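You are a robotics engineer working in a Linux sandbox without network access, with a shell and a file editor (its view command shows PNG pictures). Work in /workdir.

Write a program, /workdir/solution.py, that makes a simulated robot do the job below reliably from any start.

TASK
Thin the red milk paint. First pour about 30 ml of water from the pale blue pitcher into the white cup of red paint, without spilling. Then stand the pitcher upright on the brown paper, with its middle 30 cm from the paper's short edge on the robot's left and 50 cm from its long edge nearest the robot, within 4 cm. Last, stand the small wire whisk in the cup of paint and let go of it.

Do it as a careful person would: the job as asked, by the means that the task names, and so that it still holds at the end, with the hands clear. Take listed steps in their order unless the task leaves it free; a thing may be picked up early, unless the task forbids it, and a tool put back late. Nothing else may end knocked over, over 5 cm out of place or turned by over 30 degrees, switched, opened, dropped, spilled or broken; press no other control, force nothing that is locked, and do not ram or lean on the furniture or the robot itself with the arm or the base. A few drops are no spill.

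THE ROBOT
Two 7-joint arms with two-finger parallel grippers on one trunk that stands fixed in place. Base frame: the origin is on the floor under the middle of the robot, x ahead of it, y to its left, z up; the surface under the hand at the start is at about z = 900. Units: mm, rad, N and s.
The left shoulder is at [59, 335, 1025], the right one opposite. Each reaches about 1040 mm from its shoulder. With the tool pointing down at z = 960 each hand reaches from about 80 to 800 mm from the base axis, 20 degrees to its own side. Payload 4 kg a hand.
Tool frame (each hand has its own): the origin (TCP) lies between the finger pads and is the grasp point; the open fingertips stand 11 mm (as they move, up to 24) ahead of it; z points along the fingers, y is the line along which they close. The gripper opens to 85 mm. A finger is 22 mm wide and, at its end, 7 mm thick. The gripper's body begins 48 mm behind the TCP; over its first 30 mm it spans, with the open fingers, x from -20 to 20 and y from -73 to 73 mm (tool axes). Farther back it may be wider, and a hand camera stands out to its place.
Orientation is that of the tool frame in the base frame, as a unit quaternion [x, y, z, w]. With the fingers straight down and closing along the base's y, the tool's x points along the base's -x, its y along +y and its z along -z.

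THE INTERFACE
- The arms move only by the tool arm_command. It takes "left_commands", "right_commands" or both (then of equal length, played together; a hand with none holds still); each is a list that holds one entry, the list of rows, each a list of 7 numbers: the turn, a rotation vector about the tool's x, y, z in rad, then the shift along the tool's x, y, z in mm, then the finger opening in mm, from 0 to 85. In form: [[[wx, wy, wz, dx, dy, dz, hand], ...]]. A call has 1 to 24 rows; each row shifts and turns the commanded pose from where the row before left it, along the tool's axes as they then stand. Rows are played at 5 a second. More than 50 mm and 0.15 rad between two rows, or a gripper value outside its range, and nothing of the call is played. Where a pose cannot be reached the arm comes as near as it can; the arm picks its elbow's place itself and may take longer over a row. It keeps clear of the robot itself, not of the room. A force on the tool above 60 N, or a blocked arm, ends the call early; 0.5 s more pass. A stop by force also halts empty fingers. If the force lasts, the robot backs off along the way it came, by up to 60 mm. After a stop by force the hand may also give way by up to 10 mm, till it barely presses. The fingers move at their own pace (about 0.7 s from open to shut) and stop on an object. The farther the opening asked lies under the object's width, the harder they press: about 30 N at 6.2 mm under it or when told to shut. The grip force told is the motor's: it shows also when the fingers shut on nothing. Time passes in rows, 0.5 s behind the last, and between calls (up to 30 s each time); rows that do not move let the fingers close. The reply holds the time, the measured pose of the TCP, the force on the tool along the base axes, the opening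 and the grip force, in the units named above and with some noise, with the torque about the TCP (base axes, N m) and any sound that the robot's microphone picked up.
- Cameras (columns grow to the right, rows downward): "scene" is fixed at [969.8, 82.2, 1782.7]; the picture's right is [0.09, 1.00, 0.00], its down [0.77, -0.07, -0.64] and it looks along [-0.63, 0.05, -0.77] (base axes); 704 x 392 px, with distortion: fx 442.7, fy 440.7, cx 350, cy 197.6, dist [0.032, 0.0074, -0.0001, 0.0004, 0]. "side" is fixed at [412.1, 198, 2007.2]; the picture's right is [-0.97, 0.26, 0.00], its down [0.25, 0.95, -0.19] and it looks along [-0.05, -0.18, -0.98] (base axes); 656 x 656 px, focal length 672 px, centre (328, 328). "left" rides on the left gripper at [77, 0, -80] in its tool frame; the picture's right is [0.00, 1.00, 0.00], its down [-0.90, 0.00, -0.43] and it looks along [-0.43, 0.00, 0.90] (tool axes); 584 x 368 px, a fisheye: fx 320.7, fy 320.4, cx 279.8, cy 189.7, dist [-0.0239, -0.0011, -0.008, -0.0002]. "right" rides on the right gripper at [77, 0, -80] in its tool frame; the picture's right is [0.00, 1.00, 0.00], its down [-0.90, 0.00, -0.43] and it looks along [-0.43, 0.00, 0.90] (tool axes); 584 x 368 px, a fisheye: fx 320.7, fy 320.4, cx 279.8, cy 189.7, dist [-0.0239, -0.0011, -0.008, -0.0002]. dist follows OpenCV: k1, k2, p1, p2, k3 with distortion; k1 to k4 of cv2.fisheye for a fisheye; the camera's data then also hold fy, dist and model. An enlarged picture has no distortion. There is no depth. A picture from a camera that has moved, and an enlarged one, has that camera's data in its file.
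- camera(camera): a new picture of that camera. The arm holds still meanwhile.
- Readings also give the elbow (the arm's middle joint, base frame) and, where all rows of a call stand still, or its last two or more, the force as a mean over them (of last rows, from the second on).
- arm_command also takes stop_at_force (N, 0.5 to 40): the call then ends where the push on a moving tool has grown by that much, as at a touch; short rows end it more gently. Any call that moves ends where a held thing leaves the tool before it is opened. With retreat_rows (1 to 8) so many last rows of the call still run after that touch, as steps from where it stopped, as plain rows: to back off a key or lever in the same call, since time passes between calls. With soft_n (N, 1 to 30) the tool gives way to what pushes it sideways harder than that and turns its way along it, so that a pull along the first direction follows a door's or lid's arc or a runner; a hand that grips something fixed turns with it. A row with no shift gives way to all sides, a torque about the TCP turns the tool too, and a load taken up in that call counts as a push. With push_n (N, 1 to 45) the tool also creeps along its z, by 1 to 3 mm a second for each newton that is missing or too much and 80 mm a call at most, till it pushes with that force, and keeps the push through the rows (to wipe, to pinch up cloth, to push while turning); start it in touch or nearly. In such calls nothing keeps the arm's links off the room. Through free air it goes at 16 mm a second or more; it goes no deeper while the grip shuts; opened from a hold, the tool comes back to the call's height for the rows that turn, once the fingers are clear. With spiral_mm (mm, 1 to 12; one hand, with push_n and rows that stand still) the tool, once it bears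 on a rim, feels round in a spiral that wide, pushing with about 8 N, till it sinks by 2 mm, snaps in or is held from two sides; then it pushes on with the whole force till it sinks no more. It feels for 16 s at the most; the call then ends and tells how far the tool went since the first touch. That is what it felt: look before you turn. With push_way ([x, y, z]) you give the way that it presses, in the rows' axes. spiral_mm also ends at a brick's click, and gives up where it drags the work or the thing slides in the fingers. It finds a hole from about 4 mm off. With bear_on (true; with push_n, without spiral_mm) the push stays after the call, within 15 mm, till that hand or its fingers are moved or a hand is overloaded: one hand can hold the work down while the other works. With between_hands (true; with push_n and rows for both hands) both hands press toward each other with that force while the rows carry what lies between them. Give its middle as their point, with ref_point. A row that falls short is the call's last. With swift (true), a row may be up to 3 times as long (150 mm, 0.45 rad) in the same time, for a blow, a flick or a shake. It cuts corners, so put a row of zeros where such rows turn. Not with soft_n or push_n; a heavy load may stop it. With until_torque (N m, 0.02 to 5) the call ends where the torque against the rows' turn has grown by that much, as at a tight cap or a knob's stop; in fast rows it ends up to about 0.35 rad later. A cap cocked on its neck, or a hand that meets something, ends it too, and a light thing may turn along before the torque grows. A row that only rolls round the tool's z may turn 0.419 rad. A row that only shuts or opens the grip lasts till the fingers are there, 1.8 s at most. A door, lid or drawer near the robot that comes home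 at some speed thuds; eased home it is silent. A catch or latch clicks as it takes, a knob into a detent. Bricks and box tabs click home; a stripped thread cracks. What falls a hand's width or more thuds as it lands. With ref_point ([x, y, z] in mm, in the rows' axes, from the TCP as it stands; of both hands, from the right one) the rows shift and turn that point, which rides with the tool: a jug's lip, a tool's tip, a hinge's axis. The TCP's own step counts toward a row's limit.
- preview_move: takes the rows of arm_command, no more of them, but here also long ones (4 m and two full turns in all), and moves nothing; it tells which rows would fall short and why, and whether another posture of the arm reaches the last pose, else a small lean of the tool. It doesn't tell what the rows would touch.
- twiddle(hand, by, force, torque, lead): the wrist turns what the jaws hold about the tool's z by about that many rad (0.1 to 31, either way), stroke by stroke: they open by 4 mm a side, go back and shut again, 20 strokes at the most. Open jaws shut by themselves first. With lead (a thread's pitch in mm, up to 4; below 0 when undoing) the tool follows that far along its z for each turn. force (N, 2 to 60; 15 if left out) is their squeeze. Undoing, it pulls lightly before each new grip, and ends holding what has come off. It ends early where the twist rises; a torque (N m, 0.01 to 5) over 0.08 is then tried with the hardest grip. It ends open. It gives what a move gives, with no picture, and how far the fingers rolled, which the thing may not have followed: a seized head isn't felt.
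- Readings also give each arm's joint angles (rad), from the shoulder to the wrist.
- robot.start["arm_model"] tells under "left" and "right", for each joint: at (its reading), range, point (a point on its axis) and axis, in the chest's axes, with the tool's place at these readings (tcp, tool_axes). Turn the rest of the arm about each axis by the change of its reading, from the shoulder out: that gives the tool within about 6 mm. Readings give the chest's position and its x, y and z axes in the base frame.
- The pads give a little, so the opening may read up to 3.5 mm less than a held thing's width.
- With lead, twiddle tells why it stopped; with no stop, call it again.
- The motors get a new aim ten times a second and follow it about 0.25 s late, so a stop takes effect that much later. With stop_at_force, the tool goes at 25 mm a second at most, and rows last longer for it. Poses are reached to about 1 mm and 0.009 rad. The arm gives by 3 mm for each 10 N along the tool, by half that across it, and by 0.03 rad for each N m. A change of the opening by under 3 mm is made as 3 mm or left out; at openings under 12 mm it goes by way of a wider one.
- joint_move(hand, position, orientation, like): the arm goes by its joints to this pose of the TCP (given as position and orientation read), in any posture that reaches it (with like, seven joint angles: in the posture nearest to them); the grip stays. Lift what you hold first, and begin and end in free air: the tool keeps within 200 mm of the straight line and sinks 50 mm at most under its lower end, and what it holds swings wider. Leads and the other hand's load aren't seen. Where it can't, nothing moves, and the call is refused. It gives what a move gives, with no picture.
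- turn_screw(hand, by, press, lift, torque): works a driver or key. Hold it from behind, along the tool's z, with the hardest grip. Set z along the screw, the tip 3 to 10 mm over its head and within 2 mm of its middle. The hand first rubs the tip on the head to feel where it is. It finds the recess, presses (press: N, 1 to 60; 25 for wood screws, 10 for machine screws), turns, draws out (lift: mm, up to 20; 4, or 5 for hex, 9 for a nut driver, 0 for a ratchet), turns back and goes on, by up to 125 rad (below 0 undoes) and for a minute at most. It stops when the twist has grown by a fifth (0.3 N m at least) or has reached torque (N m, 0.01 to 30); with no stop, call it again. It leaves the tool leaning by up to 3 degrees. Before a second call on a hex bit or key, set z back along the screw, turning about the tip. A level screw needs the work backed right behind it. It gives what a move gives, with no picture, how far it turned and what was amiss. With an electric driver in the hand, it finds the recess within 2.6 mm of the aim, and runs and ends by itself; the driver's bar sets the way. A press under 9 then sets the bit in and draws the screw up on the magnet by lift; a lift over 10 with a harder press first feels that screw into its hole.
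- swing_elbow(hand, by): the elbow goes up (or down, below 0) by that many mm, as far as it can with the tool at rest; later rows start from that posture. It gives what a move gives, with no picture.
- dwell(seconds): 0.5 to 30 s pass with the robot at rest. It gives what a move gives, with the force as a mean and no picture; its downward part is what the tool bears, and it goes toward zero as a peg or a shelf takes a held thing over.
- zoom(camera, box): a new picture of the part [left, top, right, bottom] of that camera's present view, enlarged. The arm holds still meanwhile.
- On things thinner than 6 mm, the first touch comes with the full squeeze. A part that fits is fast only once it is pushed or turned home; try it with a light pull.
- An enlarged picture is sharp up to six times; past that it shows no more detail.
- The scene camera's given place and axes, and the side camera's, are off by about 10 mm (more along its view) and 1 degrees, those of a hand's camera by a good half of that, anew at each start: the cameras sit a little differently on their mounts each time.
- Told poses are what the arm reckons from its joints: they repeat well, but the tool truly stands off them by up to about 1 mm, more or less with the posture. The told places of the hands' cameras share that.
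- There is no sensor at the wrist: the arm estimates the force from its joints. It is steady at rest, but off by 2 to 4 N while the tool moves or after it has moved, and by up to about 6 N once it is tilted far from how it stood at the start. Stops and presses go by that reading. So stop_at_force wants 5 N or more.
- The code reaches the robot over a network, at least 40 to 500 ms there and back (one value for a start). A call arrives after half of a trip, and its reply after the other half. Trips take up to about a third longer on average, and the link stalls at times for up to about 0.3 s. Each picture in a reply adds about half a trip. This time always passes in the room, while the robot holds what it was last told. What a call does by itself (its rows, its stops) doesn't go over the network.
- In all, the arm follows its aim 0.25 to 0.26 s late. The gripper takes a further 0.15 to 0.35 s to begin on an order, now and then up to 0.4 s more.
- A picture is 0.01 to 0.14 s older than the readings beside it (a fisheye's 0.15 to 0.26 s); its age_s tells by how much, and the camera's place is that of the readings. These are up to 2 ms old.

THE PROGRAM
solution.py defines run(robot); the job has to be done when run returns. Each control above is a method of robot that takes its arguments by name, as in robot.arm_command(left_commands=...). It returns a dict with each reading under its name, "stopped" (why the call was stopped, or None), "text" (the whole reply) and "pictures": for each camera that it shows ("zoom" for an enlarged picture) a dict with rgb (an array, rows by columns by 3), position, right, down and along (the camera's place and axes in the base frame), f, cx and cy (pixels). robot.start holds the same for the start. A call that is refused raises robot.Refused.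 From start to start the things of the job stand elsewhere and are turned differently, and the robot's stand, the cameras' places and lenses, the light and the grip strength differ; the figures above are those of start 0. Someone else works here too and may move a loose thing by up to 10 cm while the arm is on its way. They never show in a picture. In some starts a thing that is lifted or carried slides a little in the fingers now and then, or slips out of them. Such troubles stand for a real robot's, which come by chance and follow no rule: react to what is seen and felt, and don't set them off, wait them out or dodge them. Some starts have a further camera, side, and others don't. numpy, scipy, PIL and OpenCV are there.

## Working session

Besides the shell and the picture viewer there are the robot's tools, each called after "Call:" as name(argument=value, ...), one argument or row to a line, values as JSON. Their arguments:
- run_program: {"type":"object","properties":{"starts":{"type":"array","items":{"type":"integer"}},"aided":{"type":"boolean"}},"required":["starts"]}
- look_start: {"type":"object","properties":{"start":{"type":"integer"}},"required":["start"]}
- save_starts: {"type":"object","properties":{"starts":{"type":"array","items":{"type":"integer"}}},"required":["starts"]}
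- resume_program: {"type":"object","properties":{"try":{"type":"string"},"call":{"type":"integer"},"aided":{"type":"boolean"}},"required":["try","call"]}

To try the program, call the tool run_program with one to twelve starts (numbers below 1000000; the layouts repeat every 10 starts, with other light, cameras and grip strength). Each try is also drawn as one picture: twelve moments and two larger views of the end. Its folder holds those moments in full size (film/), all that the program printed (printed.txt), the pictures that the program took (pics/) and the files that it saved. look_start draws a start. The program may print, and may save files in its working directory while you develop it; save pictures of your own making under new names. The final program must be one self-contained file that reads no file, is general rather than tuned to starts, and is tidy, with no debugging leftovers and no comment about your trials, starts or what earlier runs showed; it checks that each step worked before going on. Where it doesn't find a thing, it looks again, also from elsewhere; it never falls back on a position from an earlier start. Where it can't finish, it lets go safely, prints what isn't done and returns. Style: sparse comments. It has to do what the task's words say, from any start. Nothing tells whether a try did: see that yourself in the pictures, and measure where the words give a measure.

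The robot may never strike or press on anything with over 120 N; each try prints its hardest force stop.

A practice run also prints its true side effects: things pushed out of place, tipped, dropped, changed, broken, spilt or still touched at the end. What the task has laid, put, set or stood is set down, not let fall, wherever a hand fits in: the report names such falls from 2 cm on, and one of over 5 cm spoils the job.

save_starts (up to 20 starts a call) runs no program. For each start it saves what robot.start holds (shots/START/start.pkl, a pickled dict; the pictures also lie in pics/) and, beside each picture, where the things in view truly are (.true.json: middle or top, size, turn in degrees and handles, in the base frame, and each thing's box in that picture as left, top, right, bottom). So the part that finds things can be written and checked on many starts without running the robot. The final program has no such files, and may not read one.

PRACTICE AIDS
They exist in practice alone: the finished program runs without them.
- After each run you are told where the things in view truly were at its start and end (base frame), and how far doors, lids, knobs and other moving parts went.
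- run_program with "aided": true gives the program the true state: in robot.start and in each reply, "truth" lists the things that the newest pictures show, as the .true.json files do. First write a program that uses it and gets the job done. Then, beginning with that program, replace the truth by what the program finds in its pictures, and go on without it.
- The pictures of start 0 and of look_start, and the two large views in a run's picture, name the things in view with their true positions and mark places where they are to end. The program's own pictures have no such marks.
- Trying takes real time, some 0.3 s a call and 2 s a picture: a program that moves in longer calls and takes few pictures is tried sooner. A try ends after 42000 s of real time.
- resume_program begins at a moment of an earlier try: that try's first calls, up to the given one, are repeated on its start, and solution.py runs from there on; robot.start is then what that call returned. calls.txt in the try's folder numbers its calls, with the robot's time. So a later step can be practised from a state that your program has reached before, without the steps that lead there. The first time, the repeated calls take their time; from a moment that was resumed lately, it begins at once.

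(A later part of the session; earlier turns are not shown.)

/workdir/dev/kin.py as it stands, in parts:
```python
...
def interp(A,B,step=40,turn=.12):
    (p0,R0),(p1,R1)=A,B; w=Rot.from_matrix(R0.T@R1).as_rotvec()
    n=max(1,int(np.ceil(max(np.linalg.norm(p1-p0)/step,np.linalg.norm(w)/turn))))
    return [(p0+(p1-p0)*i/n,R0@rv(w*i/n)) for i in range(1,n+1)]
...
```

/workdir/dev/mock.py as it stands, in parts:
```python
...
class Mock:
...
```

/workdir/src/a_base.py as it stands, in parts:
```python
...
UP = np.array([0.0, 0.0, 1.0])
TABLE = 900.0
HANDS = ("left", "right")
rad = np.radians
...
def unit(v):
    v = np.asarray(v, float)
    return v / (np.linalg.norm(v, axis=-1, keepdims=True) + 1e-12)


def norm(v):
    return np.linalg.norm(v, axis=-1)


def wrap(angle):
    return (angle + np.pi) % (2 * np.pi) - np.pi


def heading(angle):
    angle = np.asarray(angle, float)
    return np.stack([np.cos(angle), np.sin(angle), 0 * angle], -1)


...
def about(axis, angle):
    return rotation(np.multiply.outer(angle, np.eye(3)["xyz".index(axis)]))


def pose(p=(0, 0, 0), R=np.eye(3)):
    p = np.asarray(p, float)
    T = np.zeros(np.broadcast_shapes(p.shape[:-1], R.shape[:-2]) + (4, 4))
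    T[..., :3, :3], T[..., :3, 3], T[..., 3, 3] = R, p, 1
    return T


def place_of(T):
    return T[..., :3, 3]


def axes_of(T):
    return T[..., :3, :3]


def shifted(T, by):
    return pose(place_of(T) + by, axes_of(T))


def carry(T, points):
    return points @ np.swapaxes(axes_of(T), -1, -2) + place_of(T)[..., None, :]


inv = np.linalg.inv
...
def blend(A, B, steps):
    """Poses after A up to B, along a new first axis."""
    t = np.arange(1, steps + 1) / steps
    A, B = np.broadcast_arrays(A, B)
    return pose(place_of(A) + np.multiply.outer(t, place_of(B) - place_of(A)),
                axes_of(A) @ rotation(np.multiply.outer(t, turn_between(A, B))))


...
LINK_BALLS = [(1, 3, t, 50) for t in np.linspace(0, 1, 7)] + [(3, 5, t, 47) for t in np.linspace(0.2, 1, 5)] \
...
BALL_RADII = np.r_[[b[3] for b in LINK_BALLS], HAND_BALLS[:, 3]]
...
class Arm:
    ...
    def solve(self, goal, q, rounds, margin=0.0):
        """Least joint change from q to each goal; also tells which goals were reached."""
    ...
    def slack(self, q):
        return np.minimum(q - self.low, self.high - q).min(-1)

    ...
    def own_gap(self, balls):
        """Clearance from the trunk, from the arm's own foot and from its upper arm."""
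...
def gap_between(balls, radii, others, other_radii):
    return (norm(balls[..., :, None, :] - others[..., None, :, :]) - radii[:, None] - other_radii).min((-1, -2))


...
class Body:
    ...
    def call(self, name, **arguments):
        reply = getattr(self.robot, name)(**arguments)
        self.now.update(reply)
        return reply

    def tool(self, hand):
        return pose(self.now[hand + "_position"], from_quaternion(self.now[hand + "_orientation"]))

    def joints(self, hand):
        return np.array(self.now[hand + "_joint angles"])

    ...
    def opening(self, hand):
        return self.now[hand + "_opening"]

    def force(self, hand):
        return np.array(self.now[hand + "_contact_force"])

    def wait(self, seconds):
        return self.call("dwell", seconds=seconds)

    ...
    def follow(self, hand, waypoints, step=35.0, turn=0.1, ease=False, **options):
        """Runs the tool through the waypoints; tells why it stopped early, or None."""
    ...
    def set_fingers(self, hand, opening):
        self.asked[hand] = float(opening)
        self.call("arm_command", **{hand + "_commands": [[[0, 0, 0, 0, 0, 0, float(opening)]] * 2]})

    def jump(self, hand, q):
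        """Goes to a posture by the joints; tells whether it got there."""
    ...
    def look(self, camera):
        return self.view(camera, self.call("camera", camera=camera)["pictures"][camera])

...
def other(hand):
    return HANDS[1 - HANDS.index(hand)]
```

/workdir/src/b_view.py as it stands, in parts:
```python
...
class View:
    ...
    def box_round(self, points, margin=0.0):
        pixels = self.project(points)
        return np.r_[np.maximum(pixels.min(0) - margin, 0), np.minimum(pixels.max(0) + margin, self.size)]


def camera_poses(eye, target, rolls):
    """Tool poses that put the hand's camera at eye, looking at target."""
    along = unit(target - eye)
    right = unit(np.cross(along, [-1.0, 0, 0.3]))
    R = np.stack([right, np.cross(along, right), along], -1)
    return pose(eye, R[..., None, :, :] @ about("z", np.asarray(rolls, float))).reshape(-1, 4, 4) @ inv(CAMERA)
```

```bash
cd /workdir && cat src/b_view.py && cat dev/e8.py dev/mk.sh dev/quiet.py dev/mock.py dev/mont.py
```

```text
# ---------------------------------------------------------------- pictures

class View:
    """A picture with its camera; a hand camera's pose is corrected by its mount error."""

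    def __init__(self, picture, camera, mount_error=np.zeros(6), tool=None, opening=0.0):
        self.rgb = np.ascontiguousarray(picture["rgb"]).astype(np.float32)
        self.camera, self.mount_error, self.tool, self.opening = camera, mount_error, tool, opening
        self.told = pose(picture["position"], np.array([picture[k] for k in ("right", "down", "along")], float).T)
        self.focal = np.array([picture["f"], picture.get("fy", picture["f"])], float)
        self.centre = np.array([picture["cx"], picture["cy"]], float) - 0.5
        self.model, self.dist = picture.get("model"), picture.get("dist")
        self.size = np.array(self.rgb.shape[1::-1])
        self.cache = {}

    def pose(self, error=None):
        error = self.mount_error if error is None else error
        if self.tool is None:
            return self.told
        axes = axes_of(self.tool)
        return pose(place_of(self.told) + axes @ error[:3], rotation(axes @ error[3:]) @ axes_of(self.told))

    @property
    def eye(self):
        return place_of(self.pose())

    def project(self, points):
        T = self.pose()
        local = (points - place_of(T)) @ axes_of(T)
        xy, z = local[..., :2], local[..., 2:]
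        if self.model == "fisheye":
            angle = np.minimum(np.arctan2(norm(xy)[..., None], z), 1.35)
            xy = unit(xy) * angle * np.polyval(np.r_[self.dist[::-1], 1], angle ** 2)
        else:
            xy = xy / np.maximum(z, 1e-3)
            if self.model == "radial":
                k1, k2, _, _, k3 = self.dist
                xy = xy * np.polyval([k3, k2, k1, 1], np.minimum(norm(xy)[..., None] ** 2, 2))
        return xy * self.focal + self.centre

    def rays(self, pixels):
        xy = (np.asarray(pixels, float) - self.centre) / self.focal
        seen = norm(xy)[..., None]
        r = seen
        if self.model:
            terms = np.r_[self.dist[::-1], 1] if self.model == "fisheye" else [self.dist[4], self.dist[1], self.dist[0], 1]
            for _ in range(8):
                r = seen / np.polyval(terms, np.minimum(r ** 2, 2))
        angle = r if self.model == "fisheye" else np.arctan(r)
        return np.concatenate([unit(xy) * np.sin(angle), np.cos(angle)], -1) @ axes_of(self.pose()).T

    def on_plane(self, pixels, height):
        rays = self.rays(pixels)
        return self.eye + rays * (height - self.eye[2]) / np.minimum(rays[..., 2:], -1e-3)

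    def sample(self, image, pixels, outside=0.0):
        flat = np.clip(pixels, -99, 9999).reshape(-1, 2).astype(np.float32)
        padded = np.resize(flat, (-(-len(flat) // 1024), 1024, 2))
        values = cv2.remap(image, padded, None, cv2.INTER_LINEAR, borderValue=(outside,) * 3)
        return values.reshape((-1,) + image.shape[2:])[:len(flat)].reshape(pixels.shape[:-1] + image.shape[2:])

    @property
    def free(self):
        """1 where the picture is not taken up by the hand's own fingers."""
        if "free" not in self.cache:
            mask = np.ones(self.rgb.shape[:2], np.float32)
            mask[[0, -1]], mask[:, [0, -1]] = 0, 0
            half = self.opening / 2
            boxes = [(15, half - 4, half + 15, -25, 28), (22, half - 6, half + 38, -60, -15), (24, -5, half, -60, -36)]
            for x, y0, y1, z0, z1 in boxes if self.tool is not None else []:
                for side in (1, -1):
                    grid = np.meshgrid([-x, 0, x], side * np.linspace(y0, y1, 3), np.linspace(z0, z1, 3))
                    corners = self.project(carry(self.tool, np.stack(grid, -1).reshape(-1, 3)))
                    cv2.fillConvexPoly(mask, cv2.convexHull(np.clip(corners, -4000, 4000).astype(np.int32)), 0)
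            self.cache["free"] = mask
        return self.cache["free"]

    def usable(self, pixels):
        return self.sample(self.free, pixels) > 0.99

    def box_round(self, points, margin=0.0):
        pixels = self.project(points)
        return np.r_[np.maximum(pixels.min(0) - margin, 0), np.minimum(pixels.max(0) + margin, self.size)]


def camera_poses(eye, target, rolls):
    """Tool poses that put the hand's camera at eye, looking at target."""
    along = unit(target - eye)
    right = unit(np.cross(along, [-1.0, 0, 0.3]))
    R = np.stack([right, np.cross(along, right), along], -1)
    return pose(eye, R[..., None, :, :] @ about("z", np.asarray(rolls, float))).reshape(-1, 4, 4) @ inv(CAMERA)

import pickle
def go_look(body,hand,eye,target,rolls):
    arm=body.arms[hand]; q0=body.joints(hand)
    q,_=arm.postures(camera_poses(np.array(eye,float),np.array(target,float),rolls),q0,24)
    line=q0+np.multiply.outer(np.linspace(0,1,9)[1:],q-q0)
    balls=arm.balls(line.reshape(-1,7))
    gap=np.minimum(np.minimum(arm.own_gap(balls),gap_between(balls,BALL_RADII,body.balls(other(hand)),BALL_RADII)-20),(balls[:,5:,2]-BALL_RADII[5:]).min(1)-1090).reshape(8,-1).min(0)
    cost=norm(q-q0)-2*np.minimum(arm.slack(q),.4)
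    for i in np.argsort(np.where(gap>0,cost,99))[:4]:
        if gap[i]>0 and body.jump(hand,q[i]): print(hand,eye,np.round(q[i],2),body.now['time']); return True
        print('refused',gap[i])
    return False
def run(robot):
    b=Body(robot); V=[]
    def keep(h,pic): V.append((h,pic,b.tool(h),b.opening(h)))
    for h in HANDS: keep(h,robot.start['pictures'][h])
    for h,eye,tg,roll in (('right',(400,-400,1310),(400,-200,900),-110),('left',(420,450,1310),(480,270,900),110),('left',(400,230,1360),(520,230,900),180),('left',(400,70,1300),(480,260,900),-110),('left',(300,400,1350),(450,400,900),180),
                          ('right',(370,-200,1360),(400,-160,900),180),('right',(400,-40,1300),(380,-170,900),110)):
        if go_look(b,h,eye,tg,rad(roll+np.array([-15,0,15.]))): keep(h,b.call('camera',camera=h)['pictures'][h])
    T={t['name']:t for t in b.call('camera',camera='side' if 'side' in robot.start['pictures'] else 'scene')['truth']}
    T={**{t['name']:t for t in robot.start['truth']},**T}
    pickle.dump((V,T,{k:v for k,v in robot.start.items()}),open('survey.pkl','wb'))
#!/bin/sh
cd /workdir; cat "$@" dev/quiet.py > solution.py; python3 -m py_compile solution.py && echo ok

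import sys as _sys
_run=run
def run(robot):
    out=_sys.stdout; _sys.stdout=open('out.txt','w',buffering=1)
    try: _run(robot)
    finally: _sys.stdout=out
import pickle,glob,json,numpy as np
class Mock:
    class Refused(Exception): pass
    def __init__(s,n):
        s.start=pickle.load(open(f'/workdir/shots/{n}/start.pkl','rb')); T={}
        for f in glob.glob(f'/workdir/shots/{n}/pics/*.true.json'):
            for t in json.load(open(f))['things']: T[t['name']]=t
        s.start['truth']=list(T.values()); s.T=T
    def camera(s,camera): return {'truth':s.start['truth'],'pictures':s.start['pictures']}
    def joint_move(s,hand,position,orientation,like): return {'stopped':None,hand+'_position':position,hand+'_orientation':orientation,hand+'_joint angles':like}
import sys,cv2,numpy as np
# mont.py out cols size files...
out,cols,size=sys.argv[1],int(sys.argv[2]),int(sys.argv[3])
ims=[]
for f in sys.argv[4:]:
    im=cv2.imread(f); s=size/im.shape[1]
    im=cv2.resize(im,None,fx=s,fy=s,interpolation=cv2.INTER_AREA if s<1 else cv2.INTER_CUBIC)[:,:size]
    cv2.putText(im,f.split('/')[-1][:-4],(3,14),0,.45,(0,255,255),1); ims.append(im)
rows=[]
for i in range(0,len(ims),cols):
    r=ims[i:i+cols]; H=max(x.shape[0] for x in r); R=np.zeros((H,size*cols,3),np.uint8)
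    for j,x in enumerate(r): R[:x.shape[0],j*size:j*size+x.shape[1]]=x
    rows.append(R)
cv2.imwrite(out,np.vstack(rows))
```

View /workdir/start0/pics/000_scene.png

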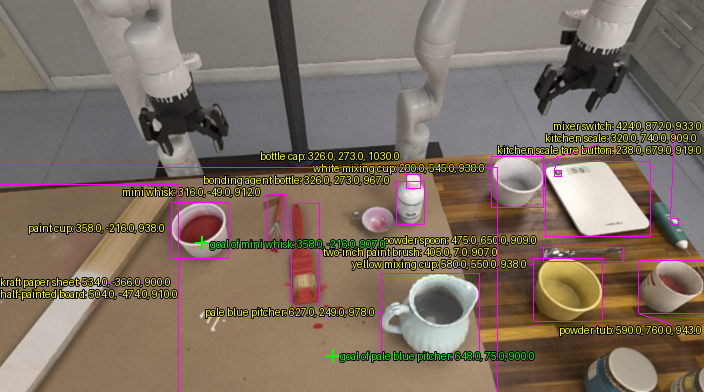

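View /workdir/start0/pics/000_side.png

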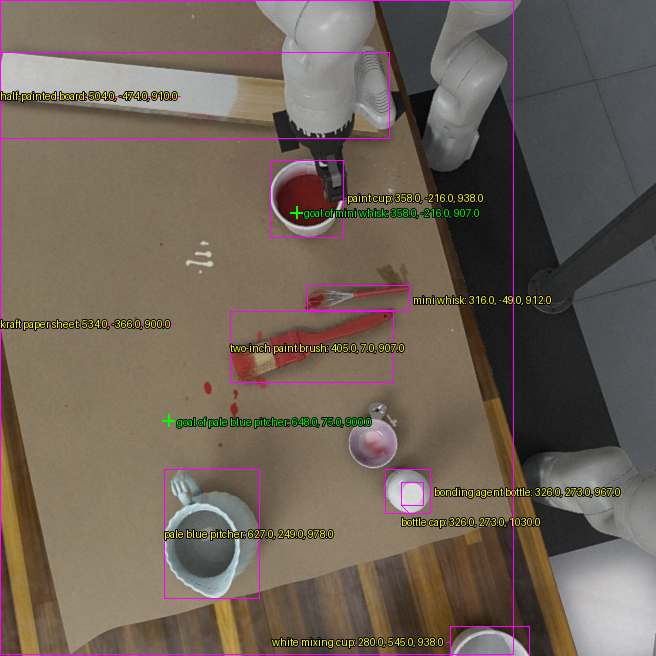

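```bash
cd /workdir && cat dev/lib0.py && cat dev/e7.py && cat runs/009_start5/calls.txt | cut -c1-150 && ls runs/009_start5 runs/012_start8 runs/012_start4
```

```text
import numpy as np, cv2, pickle, json, time
from scipy.spatial.transform import Rotation as Rot

def unit(v):
    v=np.asarray(v,float); return v/np.linalg.norm(v)
def frame(z,y):
    z=unit(z); y=unit(np.asarray(y,float)-z*np.dot(y,z)); return np.column_stack([np.cross(y,z),y,z])
def rv(v): return Rot.from_rotvec(v).as_matrix()
class Bot:
    def __init__(s,robot):
        s.r=robot; s.last=robot.start; s.log=[]
        if "left_opening" not in s.last: s.last={**s.last,**robot.dwell(seconds=.5)}
        s.open={h:min(85,s.last[h+'_opening']) for h in('left','right')}
    def pose(s,h):
        return np.array(s.last[h+'_position'],float),Rot.from_quat(s.last[h+'_orientation']).as_matrix()
    def call(s,name,**k):
        r=getattr(s.r,name)(**k)
        if 'left_position' in r or 'right_position' in r: s.last={**s.last,**r}
        s.log.append((name,k,r))
        return r
    def rows(s,h,p0,R0,p,R,step=40,turn=.12,n=None):
        w=Rot.from_matrix(R0.T@R).as_rotvec()
        n=n or max(1,int(np.ceil(max(np.linalg.norm(p-p0)/step,np.linalg.norm(w)/turn))))
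        out=[];Rc=R0
        for i in range(n):
            out.append([*(w/n),*(Rc.T@(p-p0)/n),s.open[h]]); Rc=Rc@rv(w/n)
        return [[float(x) for x in r] for r in out]
    def move(s,h,p,R=None,step=40,turn=.12,n=None,**k):
        p0,R0=s.pose(h); R=R0 if R is None else R
        rows=s.rows(h,p0,R0,np.asarray(p,float),R,step,turn,n)
        for i in range(0,len(rows),24):
            r=s.call('arm_command',**{h+'_commands':[rows[i:i+24]]},**k)
            if r['stopped']: print('stopped',r['stopped']); break
        p1,R1=s.pose(h)
        print('move',h,np.round(p),'err',np.round(p1-p,1),round(np.degrees(np.linalg.norm(Rot.from_matrix(R1.T@R).as_rotvec())),2),'F',s.last[h+'_contact_force'],'M',s.last[h+'_moment'])
        return r
    def grip(s,h,w,n=3):
        s.open[h]=w
        r=s.call('arm_command',**{h+'_commands':[[[0,0,0,0,0,0,w]]*n]})
        print('grip',r[h+'_opening'],r[h+'_finger_force'],'F',s.last[h+'_contact_force'],'M',s.last[h+'_moment'])
        return r
    def jmove(s,h,p,R,**k):
        return s.call('joint_move',hand=h,position=[float(x) for x in p],orientation=[float(x) for x in Rot.from_matrix(R).as_quat()],**k)
    def save(s,name='log.pkl'):
        pickle.dump(s.log,open(name,'wb'))
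def project(c,P):
    P=np.atleast_2d(P).astype(float)-c['position']
    x,y,z=P@c['right'],P@c['down'],P@c['along']
    m=c.get('model'); fy=c.get('fy',c['f'])
    if m=='fisheye':
        r=np.hypot(x,y)+1e-9; t=np.arctan2(r,z); k=c['dist']
        td=t*(1+k[0]*t**2+k[1]*t**4+k[2]*t**6+k[3]*t**8); a,b=x/r*td,y/r*td
    else:
        a,b=x/z,y/z
        if m=='radial':
            k1,k2,p1,p2,k3=c['dist']; r2=a*a+b*b; g=1+k1*r2+k2*r2**2+k3*r2**3
            a,b=a*g+2*p1*a*b+p2*(r2+2*a*a),b*g+p1*(r2+2*b*b)+2*p2*a*b
    return np.stack([c['cx']+c['f']*a,c['cy']+fy*b],-1)
def zoom_at(b,cam,pic,P,rad):
    u=project(pic,P)[0]; d=np.linalg.norm(P-pic['position']); r=pic['f']*rad/d
    H,W=pic['rgb'].shape[:2]
    box=[int(max(0,u[0]-r)),int(max(0,u[1]-r)),int(min(W,u[0]+r)),int(min(H,u[1]+r))]
    return b.call('zoom',camera=cam,box=box)
def truth(r,name):
    for t in r.get('truth',[]) if isinstance(r.get('truth'),list) else r['truth']['things']:
        if t['name']==name: return t
def run(robot):
    b=Bot(robot); h='left'; a=Arm(robot.start,h)
    go_view(b,Arm(robot.start,'right'),np.array([300,-400,1300.]),np.array([500,-100,900.]))
    def rel(tag):
        t=truth(b.call('camera',camera='left'),'pale blue pitcher'); p,R=b.pose(h)
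        c=R.T@(np.array(t['centre'])-p); 
        zt=np.degrees(np.arccos(-R[2,2]))
        print('  ',tag,'open',b.last[h+'_opening'],b.last[h+'_finger_force'],'centre in tool',np.round(c),'tilt',t['tilt'],'tool-tilt',round(zt-t['tilt']),'t',b.last['time'])
    for lean,gx,gz in ((15,-53,116),(22,-53,116),(30,-52,118),(22,-54,110)):
        pit=tr(b,cam='left') or tr(b); P=np.array(pit['centre']); P[2]=900; y=np.radians(pit['yaw'])
        print('=== lean',lean,gx,gz); f=np.radians(lean); g=np.array([gx,0,gz]); best=None
        for sgn in(1,-1):
            Rg=frame([-np.sin(f),0,-np.cos(f)],[sgn,0,0]); tool=lambda J,Rg=Rg:(J[0]+J[1]@g,J[1]@Rg)
            G=tool((P,Rz(y))); pre=(G[0]-85*G[1][:,2],G[1])
            jug=lambda t,tool=tool:(tool((P,Rz(y)))[0]+ez*min(75,20+t*1.5),Rz(y)@Ry(np.radians(t))@tool((P,np.eye(3)))[1])
            for q0 in solve_all(a,*pre,np.array(b.last[h+'_joint angles']),16):
                q,m=track(a,q0,interp(pre,G)+[jug(t) for t in range(0,56,8)])
                qq=np.array(b.last[h+'_joint angles'])
                if q is not None and min(lowest(a,qq+(q0-qq)*t) for t in np.linspace(0,1,12))>1058:
                    m-=.03*np.linalg.norm(q0-qq)
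                    if best is None or m>best[0]: best=(m,q0,G,pre,jug)
        if not best: print('none'); continue
        m,q0,G,pre,jug=best
        b.jmove(h,*pre,like=[float(x) for x in q0]); r=follow(b,h,interp(pre,G,6)); print('   F',r['left_contact_force']); rel('in')
        b.grip(h,72,2); b.grip(h,0,3); rel('shut')
        follow(b,h,interp(b.pose(h),jug(0),4)); rel('lift')
        for t0,t1 in((0,28),(28,40),(40,52),(52,0)):
            follow(b,h,[jug(t) for t in np.linspace(t0,t1,abs(t1-t0)//2+1)[1:]]); rel(t1)
        follow(b,h,interp(b.pose(h),G,4)); b.grip(h,85,4); follow(b,h,interp(G,pre,10))
1 0.2 s camera
runs/009_start5:
calls.txt
film
film.png
out.txt
pics
printed.txt
solution.py

runs/012_start4:
calls.txt
film
film.png
out.txt
pics
printed.txt
solution.py

runs/012_start8:
calls.txt
film
film.png
out.txt
pics
printed.txt
solution.py
```

```bash
cd /workdir && cat dev/e6.py; cat dev/e5.py; cat dev/e4.py
```

```text
LIP=np.array([91,0,148.])
def run(robot):
    b=Bot(robot); h='left'; b.open[h]=0
    C=np.array([291,-153,900.]); psi=np.radians(-150); g=np.array([-55,0,116.]); Rg=frame([0,0,-1],[1,0,0]); tool=lambda J:(J[0]+J[1]@g,J[1]@Rg)
    def jug(psi,th):
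        R=Rz(psi)@Ry(th); lip=C+Rz(psi)[:,0]*np.interp(np.degrees(th),[0,30,50,60],[-100,-55,-20,-12])+ez*np.interp(np.degrees(th),[0,30,45,60,70],[200,170,145,115,105])
        return lip-R@LIP,R
    for t in range(32,62,4):
        r=follow(b,h,[tool(jug(psi,x)) for x in np.radians([t-2,t])])
        print(t,r['time'],r['left_opening'],r['left_contact_force'],r['left_joint angles'],np.round(b.pose(h)[0]-tool(jug(psi,np.radians(t)))[0]))
        r=b.call('camera',camera='right')
        for n in('pale blue pitcher','paint cup'):
            x=truth(r,n); print('   ',x['centre'],x['tilt'],end='')
        print()
LIP=np.array([91,0,148.])
def run(robot):
    b=Bot(robot); h='left'; a=Arm(robot.start,h); o=Arm(robot.start,'right')
    pit=tr(b); P=np.array(pit['centre']); P[2]=900; y=np.radians(pit['yaw'])
    C=np.array(truth(robot.start,'paint cup')['centre']); C[2]=900
    g=np.array([-55,0,116.]); best=None
    def jug(psi,th):
        R=Rz(psi)@Ry(th); lip=C+Rz(psi)[:,0]*np.interp(np.degrees(th),[0,30,50,60],[-100,-55,-20,-12])+ez*np.interp(np.degrees(th),[0,30,45,60,70],[200,170,145,115,105])
        return lip-R@LIP,R
    for sgn in(1,-1):
        Rg=frame([0,0,-1],[sgn,0,0]); tool=lambda J:(J[0]+J[1]@g,J[1]@Rg)
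        pre=tool((P+75*ez,Rz(y)))
        for q0 in solve_all(a,*pre,np.array(b.last[h+'_joint angles']),8):
            q1,m1=track(a,q0,interp(pre,tool((P,Rz(y))))+[tool((P+50*ez,Rz(y)))])
            if q1 is None: continue
            for d in np.radians(np.arange(-160,161,20)):
                path=interp((P+50*ez,Rz(y)),jug(y+d,0),60,.2)+[jug(y+d,t) for t in np.radians(np.arange(10,101,10))]
                q2,m=track(a,q1,[tool(J) for J in path])
                if q2 is not None and (best is None or min(m,m1)-.02*abs(d)>best[0]): best=(min(m,m1)-.02*abs(d),sgn,q0,y+d)
    _,sgn,q0,psi=best
    Rg=frame([0,0,-1],[sgn,0,0]); tool=lambda J:(J[0]+J[1]@g,J[1]@Rg)
    for az in(90,-90):
        d=Rz(psi+np.radians(az))[:,0]
        if d[1]<0: break
    go_view(b,o,C+d*250+ez*280,C+50*ez)
    b.jmove(h,*tool((P+75*ez,Rz(y))),like=[float(x) for x in q0])
    follow(b,h,interp(b.pose(h),tool((P,Rz(y))),8))
    b.grip(h,76,2); b.grip(h,0,3)
    follow(b,h,interp(b.pose(h),tool((P+50*ez,Rz(y))),5)); tr(b)
    pic=b.call('camera',camera='right')['pictures']['right']
    zoom_at(b,'right',pic,C+60*ez,75)
    follow(b,h,[tool(J) for J in interp((P+50*ez,Rz(y)),jug(psi,0),15,.05)]); tr(b)
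    th=0
    for t in [30,60]+list(range(62,84,2)):
        follow(b,h,[tool(jug(psi,x)) for x in np.radians(np.linspace(th,t,int(t-th)//2+2)[1:])]); th=t
        print('tilt',t,len(b.log)); zoom_at(b,'right',pic,C+80*ez,110); dw(b,h,2); zoom_at(b,'right',pic,C+60*ez,75); b.call('dwell',seconds=3); zoom_at(b,'right',pic,C+60*ez,75); tr(b)
    follow(b,h,[tool(jug(psi,x)) for x in np.radians(np.arange(th,-1,-3))]); tr(b)
    b.save()
def run(robot):
    b=Bot(robot); h='left'; a=Arm(robot.start,h); ez=np.array([0,0,1.])
    for lean,gx,gz in ((0,-55,116),(20,-55,112)):
        pit=tr(b); P=np.array(pit['centre']); P[2]=900; y=np.radians(pit['yaw'])
        ex=np.array([np.cos(y),np.sin(y),0]); ey=np.cross(ez,ex)
        print('=== lean',lean)
        f=np.radians(lean); z=-ex*np.sin(f)-ez*np.cos(f); R=frame(z,ex)
        G=P+gx*ex+gz*ez
        pre=G-75*z
        if not goto(b,a,pre,R,1060): continue
        b.call('camera',camera=h); dw(b,h)
        r=b.move(h,G,R,step=5,stop_at_force=8); tr(b)
        zoom_at(b,'scene',robot.start['pictures']['scene'],G,150)
        if r['stopped']: b.move(h,pre,R); continue
        b.grip(h,76,2); b.grip(h,0,3); dw(b,h); tr(b)
        b.call('camera',camera=h)
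        for dz in(8,20,35):
            b.move(h,G+dz*ez,R,step=4); t=tr(b)
            if t['tilt']>10: break
        dw(b,h,5); tr(b)
        zoom_at(b,'scene',robot.start['pictures']['scene'],G,150)
        b.move(h,G,R,step=4); dw(b,h); b.grip(h,85,4); b.move(h,pre,R)
    b.save()
```

```bash
cd /workdir && cat > src/d_plan.py <<'EOF'


# ---------------------------------------------------------------- planning

# The pitcher's frame: origin under the body's axis, x toward the spout.
JUG_HEIGHTS = np.array([0, 15, 30, 50, 60, 75, 90, 105, 115, 128, 141.0])
JUG_RADII = np.array([42, 53, 62, 67, 67, 63, 57, 50, 48, 49, 54.0])
JUG_LIP = np.array([68, 0, 148.0])
JUG_HANDLE = np.array([[-68, 0, 47], [-92, 0, 55], [-105, 0, 78], [-107, 0, 105], [-102, 0, 130], [-91, 0, 142], [-58, 0, 131.0]])
JUG_SKIN = np.concatenate([heading(np.arange(12) * np.pi / 6) * r + z * UP for z, r in zip(JUG_HEIGHTS[::2], JUG_RADII[::2])]
                          + [JUG_HANDLE - [7, 0, 0], [JUG_LIP]])
JUG_BALLS = np.array([[0, 0, 55, 72], [10, 0, 120, 62], [-85, 0, 100, 50.0]])
CARRY_HEIGHT = 40.0
SAFE_TILT = rad(30)
MOST_TILT = rad(95)


def jug_pose(xy, yaw, height=0.0):
    return pose([xy[0], xy[1], TABLE + height], about("z", yaw))


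def jug_grip(side, lean):
    """The tool in the pitcher's frame: one finger in the neck, the other behind the handle."""
    down = np.array([[0, side, 0], [side, 0, 0], [0, 0, -1.0]]).T
    return pose([-80, 0, 117], about("y", rad(15)) @ down @ about("y", lean))


def pouring(cup, yaw, tilt):
    """The pitcher's pose at a tilt, with its lip over the cup and its belly clear of the rim."""
    yaw, tilt = np.broadcast_arrays(yaw, tilt)
    back = np.interp(np.degrees(tilt), [0, 30, 50, 60], [100, 55, 20, 12])
    high = np.interp(np.degrees(tilt), [0, 30, 45, 60, 75], [200, 175, 150, 122, 105])
    R = about("z", yaw) @ about("y", tilt)
    return pose(np.r_[cup[:2], TABLE] - heading(yaw) * back[..., None] + high[..., None] * UP - R @ JUG_LIP, R)


def jug_angles(J):
    return np.arctan2(-J[..., 0, 1], J[..., 1, 1]), np.arctan2(-J[..., 2, 0], J[..., 2, 2])


def jug_route(A, B, swing, bow, steps=12):
    """Pitcher poses from A to B, turning by swing about the upright and bowing sideways; it never rolls."""
    t = (np.arange(1, steps + 1) / steps)[:, None]
    (yaw, tilt_a), (_, tilt_b) = jug_angles(A), jug_angles(B)
    tilt = np.maximum(tilt_a * np.minimum(1, 3 - 3 * t), tilt_b * np.minimum(1, 3 * t))
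    R = about("z", yaw + swing * t) @ about("y", tilt)
    middle = np.array([0, 0, 55.0])
    a, b = place_of(A) + axes_of(A) @ middle, place_of(B) + axes_of(B) @ middle
    aside = np.cross(UP, unit(b - a)) * np.asarray(bow)[..., None]
    return pose(a + (b - a) * t[..., None] + aside * np.sin(np.pi * t)[..., None] - R @ middle, R)


class Room:
    """Distances to whatever stands on the table, from a map of heights."""
    CELL = 10.0
    LOW = np.array([60.0, -620.0, TABLE])
    SHAPE = (92, 136, 30)

    def __init__(self, heights):
        self.heights = heights
        solid = np.arange(self.SHAPE[2]) * self.CELL <= heights[..., None]
        self.field = ndimage.distance_transform_edt(~solid).astype(np.float32) * self.CELL

    @classmethod
    def floor(cls):
        return cls.LOW + np.stack(np.meshgrid(*map(np.arange, cls.SHAPE[:2]), 0, indexing="ij"), -1)[:, :, 0] * cls.CELL

    def changed(self, xy, radius, height):
        return Room(np.where(norm(self.floor()[..., :2] - xy[:2]) < radius, height, self.heights))

    def gap(self, points, radii=0.0):
        at = (points - self.LOW) / self.CELL
        inside = np.clip(at, 0, np.array(self.SHAPE) - 1)
        distance = ndimage.map_coordinates(self.field, np.moveaxis(inside, -1, 0), order=1)
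        return (np.hypot(distance, norm(at - inside) * self.CELL) - radii).min(-1)


def ease_of(arm, q, room, fingers=True):
    """How well a posture keeps off joint limits, full stretch and obstacles: below 0 is unfit, 1 is ample."""
    balls = arm.balls(q)
    keep = np.ones(len(BALL_RADII), bool)
    keep[:3], keep[len(LINK_BALLS):len(LINK_BALLS) + 2] = False, fingers
    return np.min([(arm.slack(q) - 0.08) / 0.25, (np.abs(q[:, 3]) - 0.3) / 0.4, (arm.own_gap(balls) - 25) / 50,
                   (room.gap(balls[:, keep], BALL_RADII[keep]) - 12) / 40, np.ones(len(q))], 0)


def track(arm, q, path, room, fingers=True):
    """Follows tool paths (steps x ways) as the arm would; gives the postures and each way's least ease."""
    postures, ease = np.tile(q, (len(path), 1, 1)), np.ones(len(q))
    q = q.copy()
    for step, goals in enumerate(path):
        live = np.flatnonzero(ease > 0)
        if len(live):
            new, reached = arm.solve(goals[live], q[live], 4)
            reached &= np.abs(new - q[live]).max(1) < 0.9
            ease[live] = np.minimum(ease[live], np.where(reached, ease_of(arm, new, room, fingers), -1))
            q[live] = new
        postures[step] = q
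    return postures, ease


def combinations(*lists):
    return [grid.ravel() for grid in np.meshgrid(*lists, indexing="ij")]


def best(score, count):
    order = np.argsort(-score)[:count]
    return order[score[order] > -9]
EOF
cat > dev/t5.py <<'EOF'
import sys,time
exec(open('/workdir/src/a_base.py').read()+open('/workdir/src/b_view.py').read()+open('/workdir/src/d_plan.py').read())
sys.path.insert(0,'/workdir/dev'); from mock import Mock
def truth_room(T,skip=('pale blue pitcher',)):
    F=Room.floor(); H=np.zeros(F.shape[:2])
    for n,t in T.items():
        if n in skip or 'paper' in n or 'size' not in t or 'centre' not in t: continue
        c=np.array(t['centre'],float); s=np.array(t['size'],float)
        if c[2]<900: continue
        l=(F-c)@about('z',rad(t.get('yaw',0)))
        m=(np.abs(l[...,0])<s[0]/2+5)&(np.abs(l[...,1])<s[1]/2+5)
        if 'cup' in n or 'bottle' in n: m=norm(l[...,:2])<s[0]/2+5
        H[m]=np.maximum(H[m],c[2]+s[2]/2-900+5)
    return Room(H)
def truth_jug(t):
    y=rad(t['yaw']); return jug_pose(np.array(t['centre'])+23*heading(y),y)
if __name__=='__main__':
  for n in range(10):
    m=Mock(n); b=Body(m); T=m.T; room=truth_room(T); J=truth_jug(T['pale blue pitcher']); cup=np.array(T['paint cup']['centre'],float)
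    goal=np.array(T['kraft paper sheet']['centre'])[:2]+[114,441]
    for hand in HANDS:
      for leans in ([0],[-15,15],[-25,25]):
        t0=time.time(); arm=b.arms[hand]
        grips=np.array([jug_grip(s,rad(l)) for s in(1,-1) for l in leans])
        q,gi=arm.postures(J@grips,b.joints(hand),16)
        if not len(q): print(n,hand,leans,'no grasp'); continue
        G=J@grips[gi]
        _,e0=track(arm,q,blend(G,G@pose([0,0,-80]),2),room,False)
        up=shifted(J,CARRY_HEIGHT*UP)
        qs,e1=track(arm,q,(up@grips[gi])[None],room); e=np.minimum(e0,e1)
        k=best(np.where(e>0,e,-99),24)
        if not len(k): print(n,hand,leans,'no lift'); continue
        i,sw,bow=combinations(k,rad(np.arange(-270,271,15.)),[0.,-100,100])
        yaw=jug_angles(J)[0]+sw
        route=jug_route(np.tile(up,(len(i),1,1)),pouring(cup,yaw,SAFE_TILT),sw,bow)
        path=np.concatenate([route,pouring(cup,yaw[None],np.linspace(SAFE_TILT,MOST_TILT,7)[1:,None])])
        ej=np.minimum((room.gap(carry(path,JUG_SKIN)).min(0)-5)/15,1)
        ok=ej>0; i,sw,bow,yaw,path,ej=i[ok],sw[ok],bow[ok],yaw[ok],path[:,ok],ej[ok]
        qq,e2=track(arm,qs[-1][i],path@grips[gi[i]],room)
        e2=np.min([e2,e[i],ej],0)
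        k=best(np.where(e2>0,e2,-99),2)
        print(n,hand,leans,'grasp %.2f'%e.max(),'n',len(i),(e2>0).sum(),[(round(e2[j],2),int(gi[i[j]]),round(np.degrees(sw[j])),round(np.degrees(wrap(yaw[j]))),int(bow[j])) for j in k],'%.1fs'%(time.time()-t0))
EOF
python3 dev/t5.py 2>&1 | sed 's/np.float64//g'
```

```text
0 left [0] grasp 1.00 n 1547 39 [((1.0), 0, 0, 99, 100), ((1.0), 1, 15, 114, 100)] 0.8s
0 left [-15, 15] grasp 1.00 n 1820 38 [((1.0), 3, 0, 99, 100), ((1.0), 3, 0, 99, 100)] 0.6s
0 left [-25, 25] grasp 1.00 n 1729 31 [((0.91), 3, -75, 24, -100), ((0.91), 3, -75, 24, -100)] 0.5s
0 right [0] no grasp
0 right [-15, 15] no grasp
0 right [-25, 25] no grasp
1 left [0] grasp 1.00 n 1491 36 [((1.0), 0, 75, 164, 0), ((1.0), 0, 75, 164, 100)] 0.7s
1 left [-15, 15] grasp 1.00 n 1704 34 [((1.0), 0, 60, 149, 100), ((0.84), 0, 75, 164, 0)] 0.7s
1 left [-25, 25] grasp 1.00 n 1349 21 [((0.64), 3, 30, 119, 100), ((0.33), 0, 30, 119, 100)] 0.5s
1 right [0] no grasp
1 right [-15, 15] no grasp
1 right [-25, 25] no grasp
Traceback (most recent call last):
  File "/workdir/dev/t5.py", line 20, in <module>
    goal=np.array(T['kraft paper sheet']['centre'])[:2]+[114,441]
                  ~^^^^^^^^^^^^^^^^^^^^^
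KeyError: 'kraft paper sheet'
```

```bash
cd /workdir && sed -i "/goal=np.array(T\['kraft/d" dev/t5.py && python3 dev/t5.py 2>&1 | sed 's/np.float64//g' | grep -v "no grasp"; python3 - <<'EOF'
import sys; sys.path.insert(0,'/workdir/dev')
from mock import Mock
for n in range(10):
    T=Mock(n).T
    print(n,[(k,v.get('centre'),v.get('size'),v.get('yaw')) for k,v in T.items() if 'paper' in k or 'whisk' in k or 'agent' in k])
EOF
```

```text
0 left [0] grasp 1.00 n 1547 39 [((1.0), 0, 0, 99, 100), ((1.0), 1, 15, 114, 100)] 0.8s
0 left [-15, 15] grasp 1.00 n 1820 38 [((1.0), 3, 0, 99, 100), ((1.0), 3, 0, 99, 100)] 0.7s
0 left [-25, 25] grasp 1.00 n 1729 31 [((0.91), 3, -75, 24, -100), ((0.91), 3, -75, 24, -100)] 0.6s
1 left [0] grasp 1.00 n 1491 36 [((1.0), 0, 75, 164, 0), ((1.0), 0, 75, 164, 100)] 0.7s
1 left [-15, 15] grasp 1.00 n 1704 34 [((1.0), 0, 60, 149, 100), ((0.84), 0, 75, 164, 0)] 0.7s
1 left [-25, 25] grasp 1.00 n 1349 21 [((0.64), 3, 30, 119, 100), ((0.33), 0, 30, 119, 100)] 0.5s
2 left [0] grasp 1.00 n 812 0 [] 0.4s
2 left [-15, 15] grasp 1.00 n 1334 40 [((1.0), 2, -60, -165, 100), ((1.0), 2, -60, -165, 0)] 0.7s
2 left [-25, 25] grasp 1.00 n 1102 62 [((1.0), 2, -75, -180, 100), ((1.0), 2, -75, -180, 0)] 0.5s
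2 right [0] no lift
2 right [-15, 15] grasp 1.00 n 928 98 [((0.98), 1, 45, -60, 0), ((0.98), 1, 45, -60, 100)] 0.5s
2 right [-25, 25] grasp 1.00 n 1102 109 [((1.0), 1, 45, -60, 100), ((1.0), 1, 60, -45, 0)] 0.7s
3 left [0] grasp 0.90 n 1083 26 [((0.8), 1, -150, 74, 100), ((0.67), 1, -150, 74, 100)] 0.5s
3 left [-15, 15] grasp 1.00 n 1140 36 [((1.0), 2, -135, 89, 100), ((1.0), 2, -135, 89, 100)] 0.6s
3 left [-25, 25] grasp 1.00 n 1083 55 [((1.0), 2, -135, 89, 100), ((1.0), 2, -120, 104, 100)] 0.5s
4 left [0] grasp 1.00 n 1139 66 [((0.86), 0, -15, 145, 100), ((0.85), 0, -15, 145, 100)] 0.6s
4 left [-15, 15] grasp 1.00 n 1608 57 [((1.0), 2, 0, 160, 100), ((1.0), 2, 0, 160, 0)] 0.8s
4 left [-25, 25] grasp 1.00 n 1608 54 [((1.0), 1, 0, 160, 0), ((1.0), 1, 0, 160, 100)] 0.7s
4 right [-25, 25] no lift
5 left [0] grasp 1.00 n 1479 25 [((1.0), 1, 45, 120, 100), ((1.0), 1, 45, 120, 100)] 0.6s
5 left [-15, 15] grasp 1.00 n 1827 23 [((0.73), 0, -45, 30, -100), ((0.73), 0, -45, 30, -100)] 0.7s
5 left [-25, 25] grasp 1.00 n 1479 24 [((0.89), 0, -60, 15, -100), ((0.73), 0, -45, 30, -100)] 0.5s
5 right [-25, 25] no lift
6 left [0] no lift
6 left [-15, 15] grasp 1.00 n 1406 6 [((0.57), 3, -45, -6, 0), ((0.53), 3, -45, -6, 0)] 0.6s
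6 left [-25, 25] grasp 1.00 n 1776 6 [((0.63), 3, -45, -6, 0), ((0.63), 3, -45, -6, 0)] 0.7s
7 left [0] no lift
7 left [-15, 15] grasp 0.09 n 854 25 [((0.07), 2, -90, 100, 100), ((0.07), 2, -120, 70, 100)] 0.4s
7 left [-25, 25] grasp 0.52 n 1281 33 [((0.49), 2, -120, 70, 100), ((0.49), 2, -105, 85, 100)] 0.6s
8 left [0] grasp 0.08 n 730 14 [((0.08), 0, -180, 110, 0), ((0.08), 0, -180, 110, 100)] 0.3s
8 left [-15, 15] grasp 1.00 n 1241 28 [((0.67), 1, -180, 110, 0), ((0.67), 1, -180, 110, 100)] 0.5s
8 left [-25, 25] grasp 1.00 n 1460 37 [((1.0), 2, -180, 110, 100), ((1.0), 1, -180, 110, 100)] 0.6s
9 left [0] grasp 0.77 n 924 0 [] 0.3s
9 left [-15, 15] grasp 1.00 n 1188 49 [((0.92), 1, -120, 179, 0), ((0.83), 2, -120, 179, 0)] 0.5s
9 left [-25, 25] grasp 1.00 n 1254 82 [((0.93), 1, -135, 164, 100), ((0.93), 1, -135, 164, 100)] 0.7s
9 right [-25, 25] grasp 0.74 n 1188 100 [((0.68), 1, -15, -76, 0), ((0.68), 1, -15, -76, -100)] 0.6s
0 [('papered table top', None, [1380.0, 700.0], -90.0), ('mini whisk', [316.0, -49.0, 912.0], [173.0, 33.0, 32.0], -6.0), ('bonding agent bottle', [326.0, 273.0, 967.0], [59.0, 59.0, 133.0], -28.0), ('kraft paper sheet', [534.0, -366.0, 900.0], None, None)]
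1 [('papered table top', None, [1380.0, 700.0], -90.0), ('mini whisk', [316.0, 1.0, 912.0], [173.0, 33.0, 32.0], -6.0), ('bonding agent bottle', [326.0, 323.0, 967.0], [59.0, 59.0, 133.0], -28.0), ('kraft paper sheet', [534.0, -316.0, 900.0], None, None)]
2 [('papered table top', None, [1380.0, 700.0], -90.0), ('mini whisk', [316.0, -99.0, 912.0], [173.0, 33.0, 32.0], -6.0), ('bonding agent bottle', [326.0, 223.0, 967.0], [59.0, 59.0, 133.0], -28.0)]
3 [('papered table top', None, [1380.0, 700.0], -90.0), ('mini whisk', [316.0, -99.0, 912.0], [173.0, 33.0, 32.0], -6.0), ('kraft paper sheet', [534.0, -416.0, 900.0], None, None), ('bonding agent bottle', [326.0, 223.0, 967.0], [59.0, 59.0, 133.0], -28.0)]
4 [('papered table top', None, [1380.0, 700.0], -90.0), ('mini whisk', [316.0, 1.0, 912.0], [173.0, 33.0, 32.0], -6.0), ('bonding agent bottle', [326.0, 323.0, 967.0], [59.0, 59.0, 133.0], -28.0), ('kraft paper sheet', [534.0, -316.0, 900.0], None, None)]
5 [('papered table top', None, [1380.0, 700.0], -90.0), ('mini whisk', [316.0, -49.0, 912.0], [173.0, 33.0, 32.0], -6.0), ('kraft paper sheet', [534.0, -366.0, 900.0], None, None), ('bonding agent bottle', [326.0, 273.0, 967.0], [59.0, 59.0, 133.0], -28.0)]
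6 [('papered table top', None, [1380.0, 700.0], -90.0), ('mini whisk', [316.0, -49.0, 912.0], [173.0, 33.0, 32.0], -6.0), ('bonding agent bottle', [326.0, 273.0, 967.0], [59.0, 59.0, 133.0], -28.0), ('kraft paper sheet', [534.0, -366.0, 900.0], None, None)]
7 [('papered table top', None, [1380.0, 700.0], -90.0), ('mini whisk', [366.0, 1.0, 912.0], [173.0, 33.0, 32.0], -6.0), ('bonding agent bottle', [376.0, 323.0, 967.0], [59.0, 59.0, 133.0], -28.0), ('kraft paper sheet', [584.0, -316.0, 900.0], None, None)]
8 [('papered table top', None, [1380.0, 700.0], -90.0), ('mini whisk', [316.0, 1.0, 912.0], [173.0, 33.0, 32.0], -6.0), ('bonding agent bottle', [326.0, 323.0, 967.0], [59.0, 59.0, 133.0], -28.0), ('kraft paper sheet', [534.0, -316.0, 900.0], None, None)]
9 [('papered table top', None, [1380.0, 700.0], -90.0), ('mini whisk', [316.0, -99.0, 912.0], [173.0, 33.0, 32.0], -6.0), ('bonding agent bottle', [326.0, 223.0, 967.0], [59.0, 59.0, 133.0], -28.0), ('kraft paper sheet', [534.0, -416.0, 900.0], None, None)]
```

```bash
cd /workdir && cat > dev/truthlib.py <<'EOF'

import pickle
def truth_room(T,skip=('pale blue pitcher',)):
    F=Room.floor(); H=np.zeros(F.shape[:2])
    for n,t in T.items():
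        if n in skip or 'paper' in n or 'size' not in t or 'centre' not in t: continue
        c=np.array(t['centre'],float); s=np.array(t['size'],float)
        if c[2]<900 or len(s)<3: continue
        l=(F-c)@about('z',rad(t.get('yaw',0)))
        m=(np.abs(l[...,0])<s[0]/2+5)&(np.abs(l[...,1])<s[1]/2+5)
        if 'cup' in n or 'bottle' in n: m=norm(l[...,:2])<s[0]/2+5
        H[m]=np.maximum(H[m],c[2]+s[2]/2-900+5)
    return Room(H)
def truth_jug(t):
    y=rad(t['yaw']); return jug_pose(np.array(t['centre'])+23*heading(y),y)
def tdict(r): return {t['name']:t for t in r.get('truth',[])}
EOF
cat > dev/e9.py <<'EOF'

def travel(body,hand,q,cost,room,busy=None):
    arm=body.arms[hand]; q0=body.joints(hand)
    line=q0+np.multiply.outer(np.linspace(0,1,13)[1:],q-q0)
    balls=arm.balls(line.reshape(-1,7))
    gap=np.min([arm.own_gap(balls),gap_between(balls,BALL_RADII,body.balls(other(hand)),BALL_RADII)-20,room.gap(balls[:,3:],BALL_RADII[3:])-25],0).reshape(12,-1).min(0)
    for i in best(np.where(gap>0,-.2*norm(q-q0)-cost,-99),6):
        if body.jump(hand,q[i]): return i
        print('refused')
def observe(body,hand,cup,yaw,busy,radii,room):
    arm=body.arms[hand]
    az,el,d=combinations(yaw+rad([-135,-120,-105,-90,-75,-60,-45,45,60,75,90,105,120,135.]),rad([45.,55]),[360.,440])
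    target=np.r_[cup[:2],TABLE+50]
    eyes=target+d[:,None]*(heading(az)*np.cos(el)[:,None]+np.sin(el)[:,None]*UP)
    sight=target+(eyes-target)[:,None]*np.linspace(.35,1,8)[:,None]
    ok=gap_between(sight,np.full(8,35),busy,radii)>0
    rolls=rad(np.arange(0,360,45.))
    goals=np.concatenate([camera_poses(e,target,rolls) for e in eyes[ok]])
    cost=np.repeat((np.abs(np.cos(az-yaw))+(d-360)/200+(el-rad(45))*2)[ok],len(rolls))
    q,i=arm.postures(goals,body.joints(hand),4)
    e=np.minimum(ease_of(arm,q,room),(gap_between(arm.balls(q),BALL_RADII,busy,radii)-40)/60)
    k=best(np.where(e>0,e-cost[i],-99),40)
    j=travel(body,hand,q[k],(cost[i]-e)[k],room)
    print('observer',ok.sum(),len(q),len(k),j,np.degrees(wrap(az-yaw))[ok][i[k[j]]//8],d[ok][i[k[j]]//8])
def run(robot):
    b=Body(robot); hand='left'; arm=b.arms[hand]
    T=tdict(robot.start); T.update(tdict(b.call('camera',camera='side')))
    room=truth_room(T); J=truth_jug(T['pale blue pitcher']); cup=np.array(T['paint cup']['centre'],float)
    full=room.changed(place_of(J),115,160)
    grips=np.array([jug_grip(s,rad(l)) for s in(1,-1) for l in LEANS])
    q,gi=arm.postures(J@grips,b.joints(hand),16)
    G=J@grips[gi]; pre=G@pose([0,0,-80])
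    high=shifted(pre,80*UP+70*unit((arm.shoulder-place_of(pre))*[1,1,0]))
    qh,e0=track(arm,q,np.concatenate([blend(G,pre,2),blend(pre,high,2)]),room,False)
    up=shifted(J,CARRY_HEIGHT*UP)
    qs,e1=track(arm,q,(up@grips[gi])[None],room); e=np.minimum(e0,e1)
    k=best(np.where(e>0,e,-99),24)
    i,sw,bow=combinations(k,rad(np.arange(-270,271,15.)),[0.,-100,100])
    yaw=jug_angles(J)[0]+sw
    route=jug_route(np.tile(up,(len(i),1,1)),pouring(cup,yaw,SAFE_TILT),sw,bow)
    path=np.concatenate([route,pouring(cup,yaw[None],np.linspace(SAFE_TILT,MOST_TILT,7)[1:,None])])
    ej=np.minimum((room.gap(carry(path,JUG_SKIN)).min(0)-5)/15,1)
    ok=ej>0; i,sw,bow,yaw,path,ej=i[ok],sw[ok],bow[ok],yaw[ok],path[:,ok],ej[ok]
    qq,e2=track(arm,qs[-1][i],path@grips[gi[i]],room)
    e2=np.min([e2,e[i],ej],0)
    k=best(np.where(e2>0,e2-.02*np.abs(sw)-np.abs(bow)/2000,-99),10)
    j=k[travel(b,hand,qh[-1][i[k]],-e2[k],full)]; g=grips[gi[i[j]]]
    print('grip',gi[i[j]],'ease',e2[j],'yaw',np.degrees(wrap(yaw[j])))
    print(b.follow(hand,[pre[i[j]]])); T=tdict(b.call('camera',camera=hand)); print(T['pale blue pitcher'],place_of(J))
    busy=np.concatenate([arm.balls(qq[:,j]).reshape(-1,3),carry(path[:,j],JUG_BALLS[:,:3]).reshape(-1,3)])
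    radii=np.r_[np.tile(BALL_RADII,len(qq)),np.tile(JUG_BALLS[:,3],len(qq))]
    print(b.follow(hand,[J@g],step=12),b.force(hand)); b.set_fingers(hand,72); b.set_fingers(hand,0); print('opening',b.opening(hand))
    print(b.follow(hand,[up@g],step=8),b.opening(hand),tdict(b.call('camera',camera=hand))['pale blue pitcher'])
    observe(b,'right',cup,yaw[j],busy,radii,room)
    v=b.look('right'); ring=np.r_[cup[:2],975]+75*heading(np.arange(12)*np.pi/6)
    box=v.box_round(np.r_[ring,ring+50*UP,ring-50*UP]); L=[]
    def snap(tag):
        r=b.call('zoom',camera='right',box=[int(x) for x in box]); t=tdict(r).get('pale blue pitcher',{})
        L.append((tag,b.now['time'],r['pictures']['zoom'],b.tool('right'),b.tool(hand)@inv(g),tdict(r))); print(len(L),tag,b.now['time'],b.opening(hand),t.get('tilt'),t.get('centre'),np.round(carry(b.tool(hand)@inv(g),np.array([[-23,0,78.]]))))
    snap('before')
    print(b.follow(hand,path[:12,j]@g,step=25,turn=.08,ease=True)); t0=30
    for t in [50,58]+list(range(62,LAST,2)):
        print(b.follow(hand,pouring(cup,yaw[j],rad(np.linspace(t0,t,int(t-t0)+1)[1:]))@g,step=20,turn=.03)); t0=t
        snap(t); b.wait(2); snap(t)
    b.follow(hand,pouring(cup,yaw[j],rad(np.linspace(t0,30,20)[1:]))@g,step=20,turn=.06); snap('after'); b.wait(3); snap('after')
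    pickle.dump(L,open('pour.pkl','wb'))
LEANS=[-25,25]; LAST=83
EOF
dev/mk.sh src/a_base.py src/b_view.py src/d_plan.py dev/truthlib.py dev/e9.py
```

```text
ok
```

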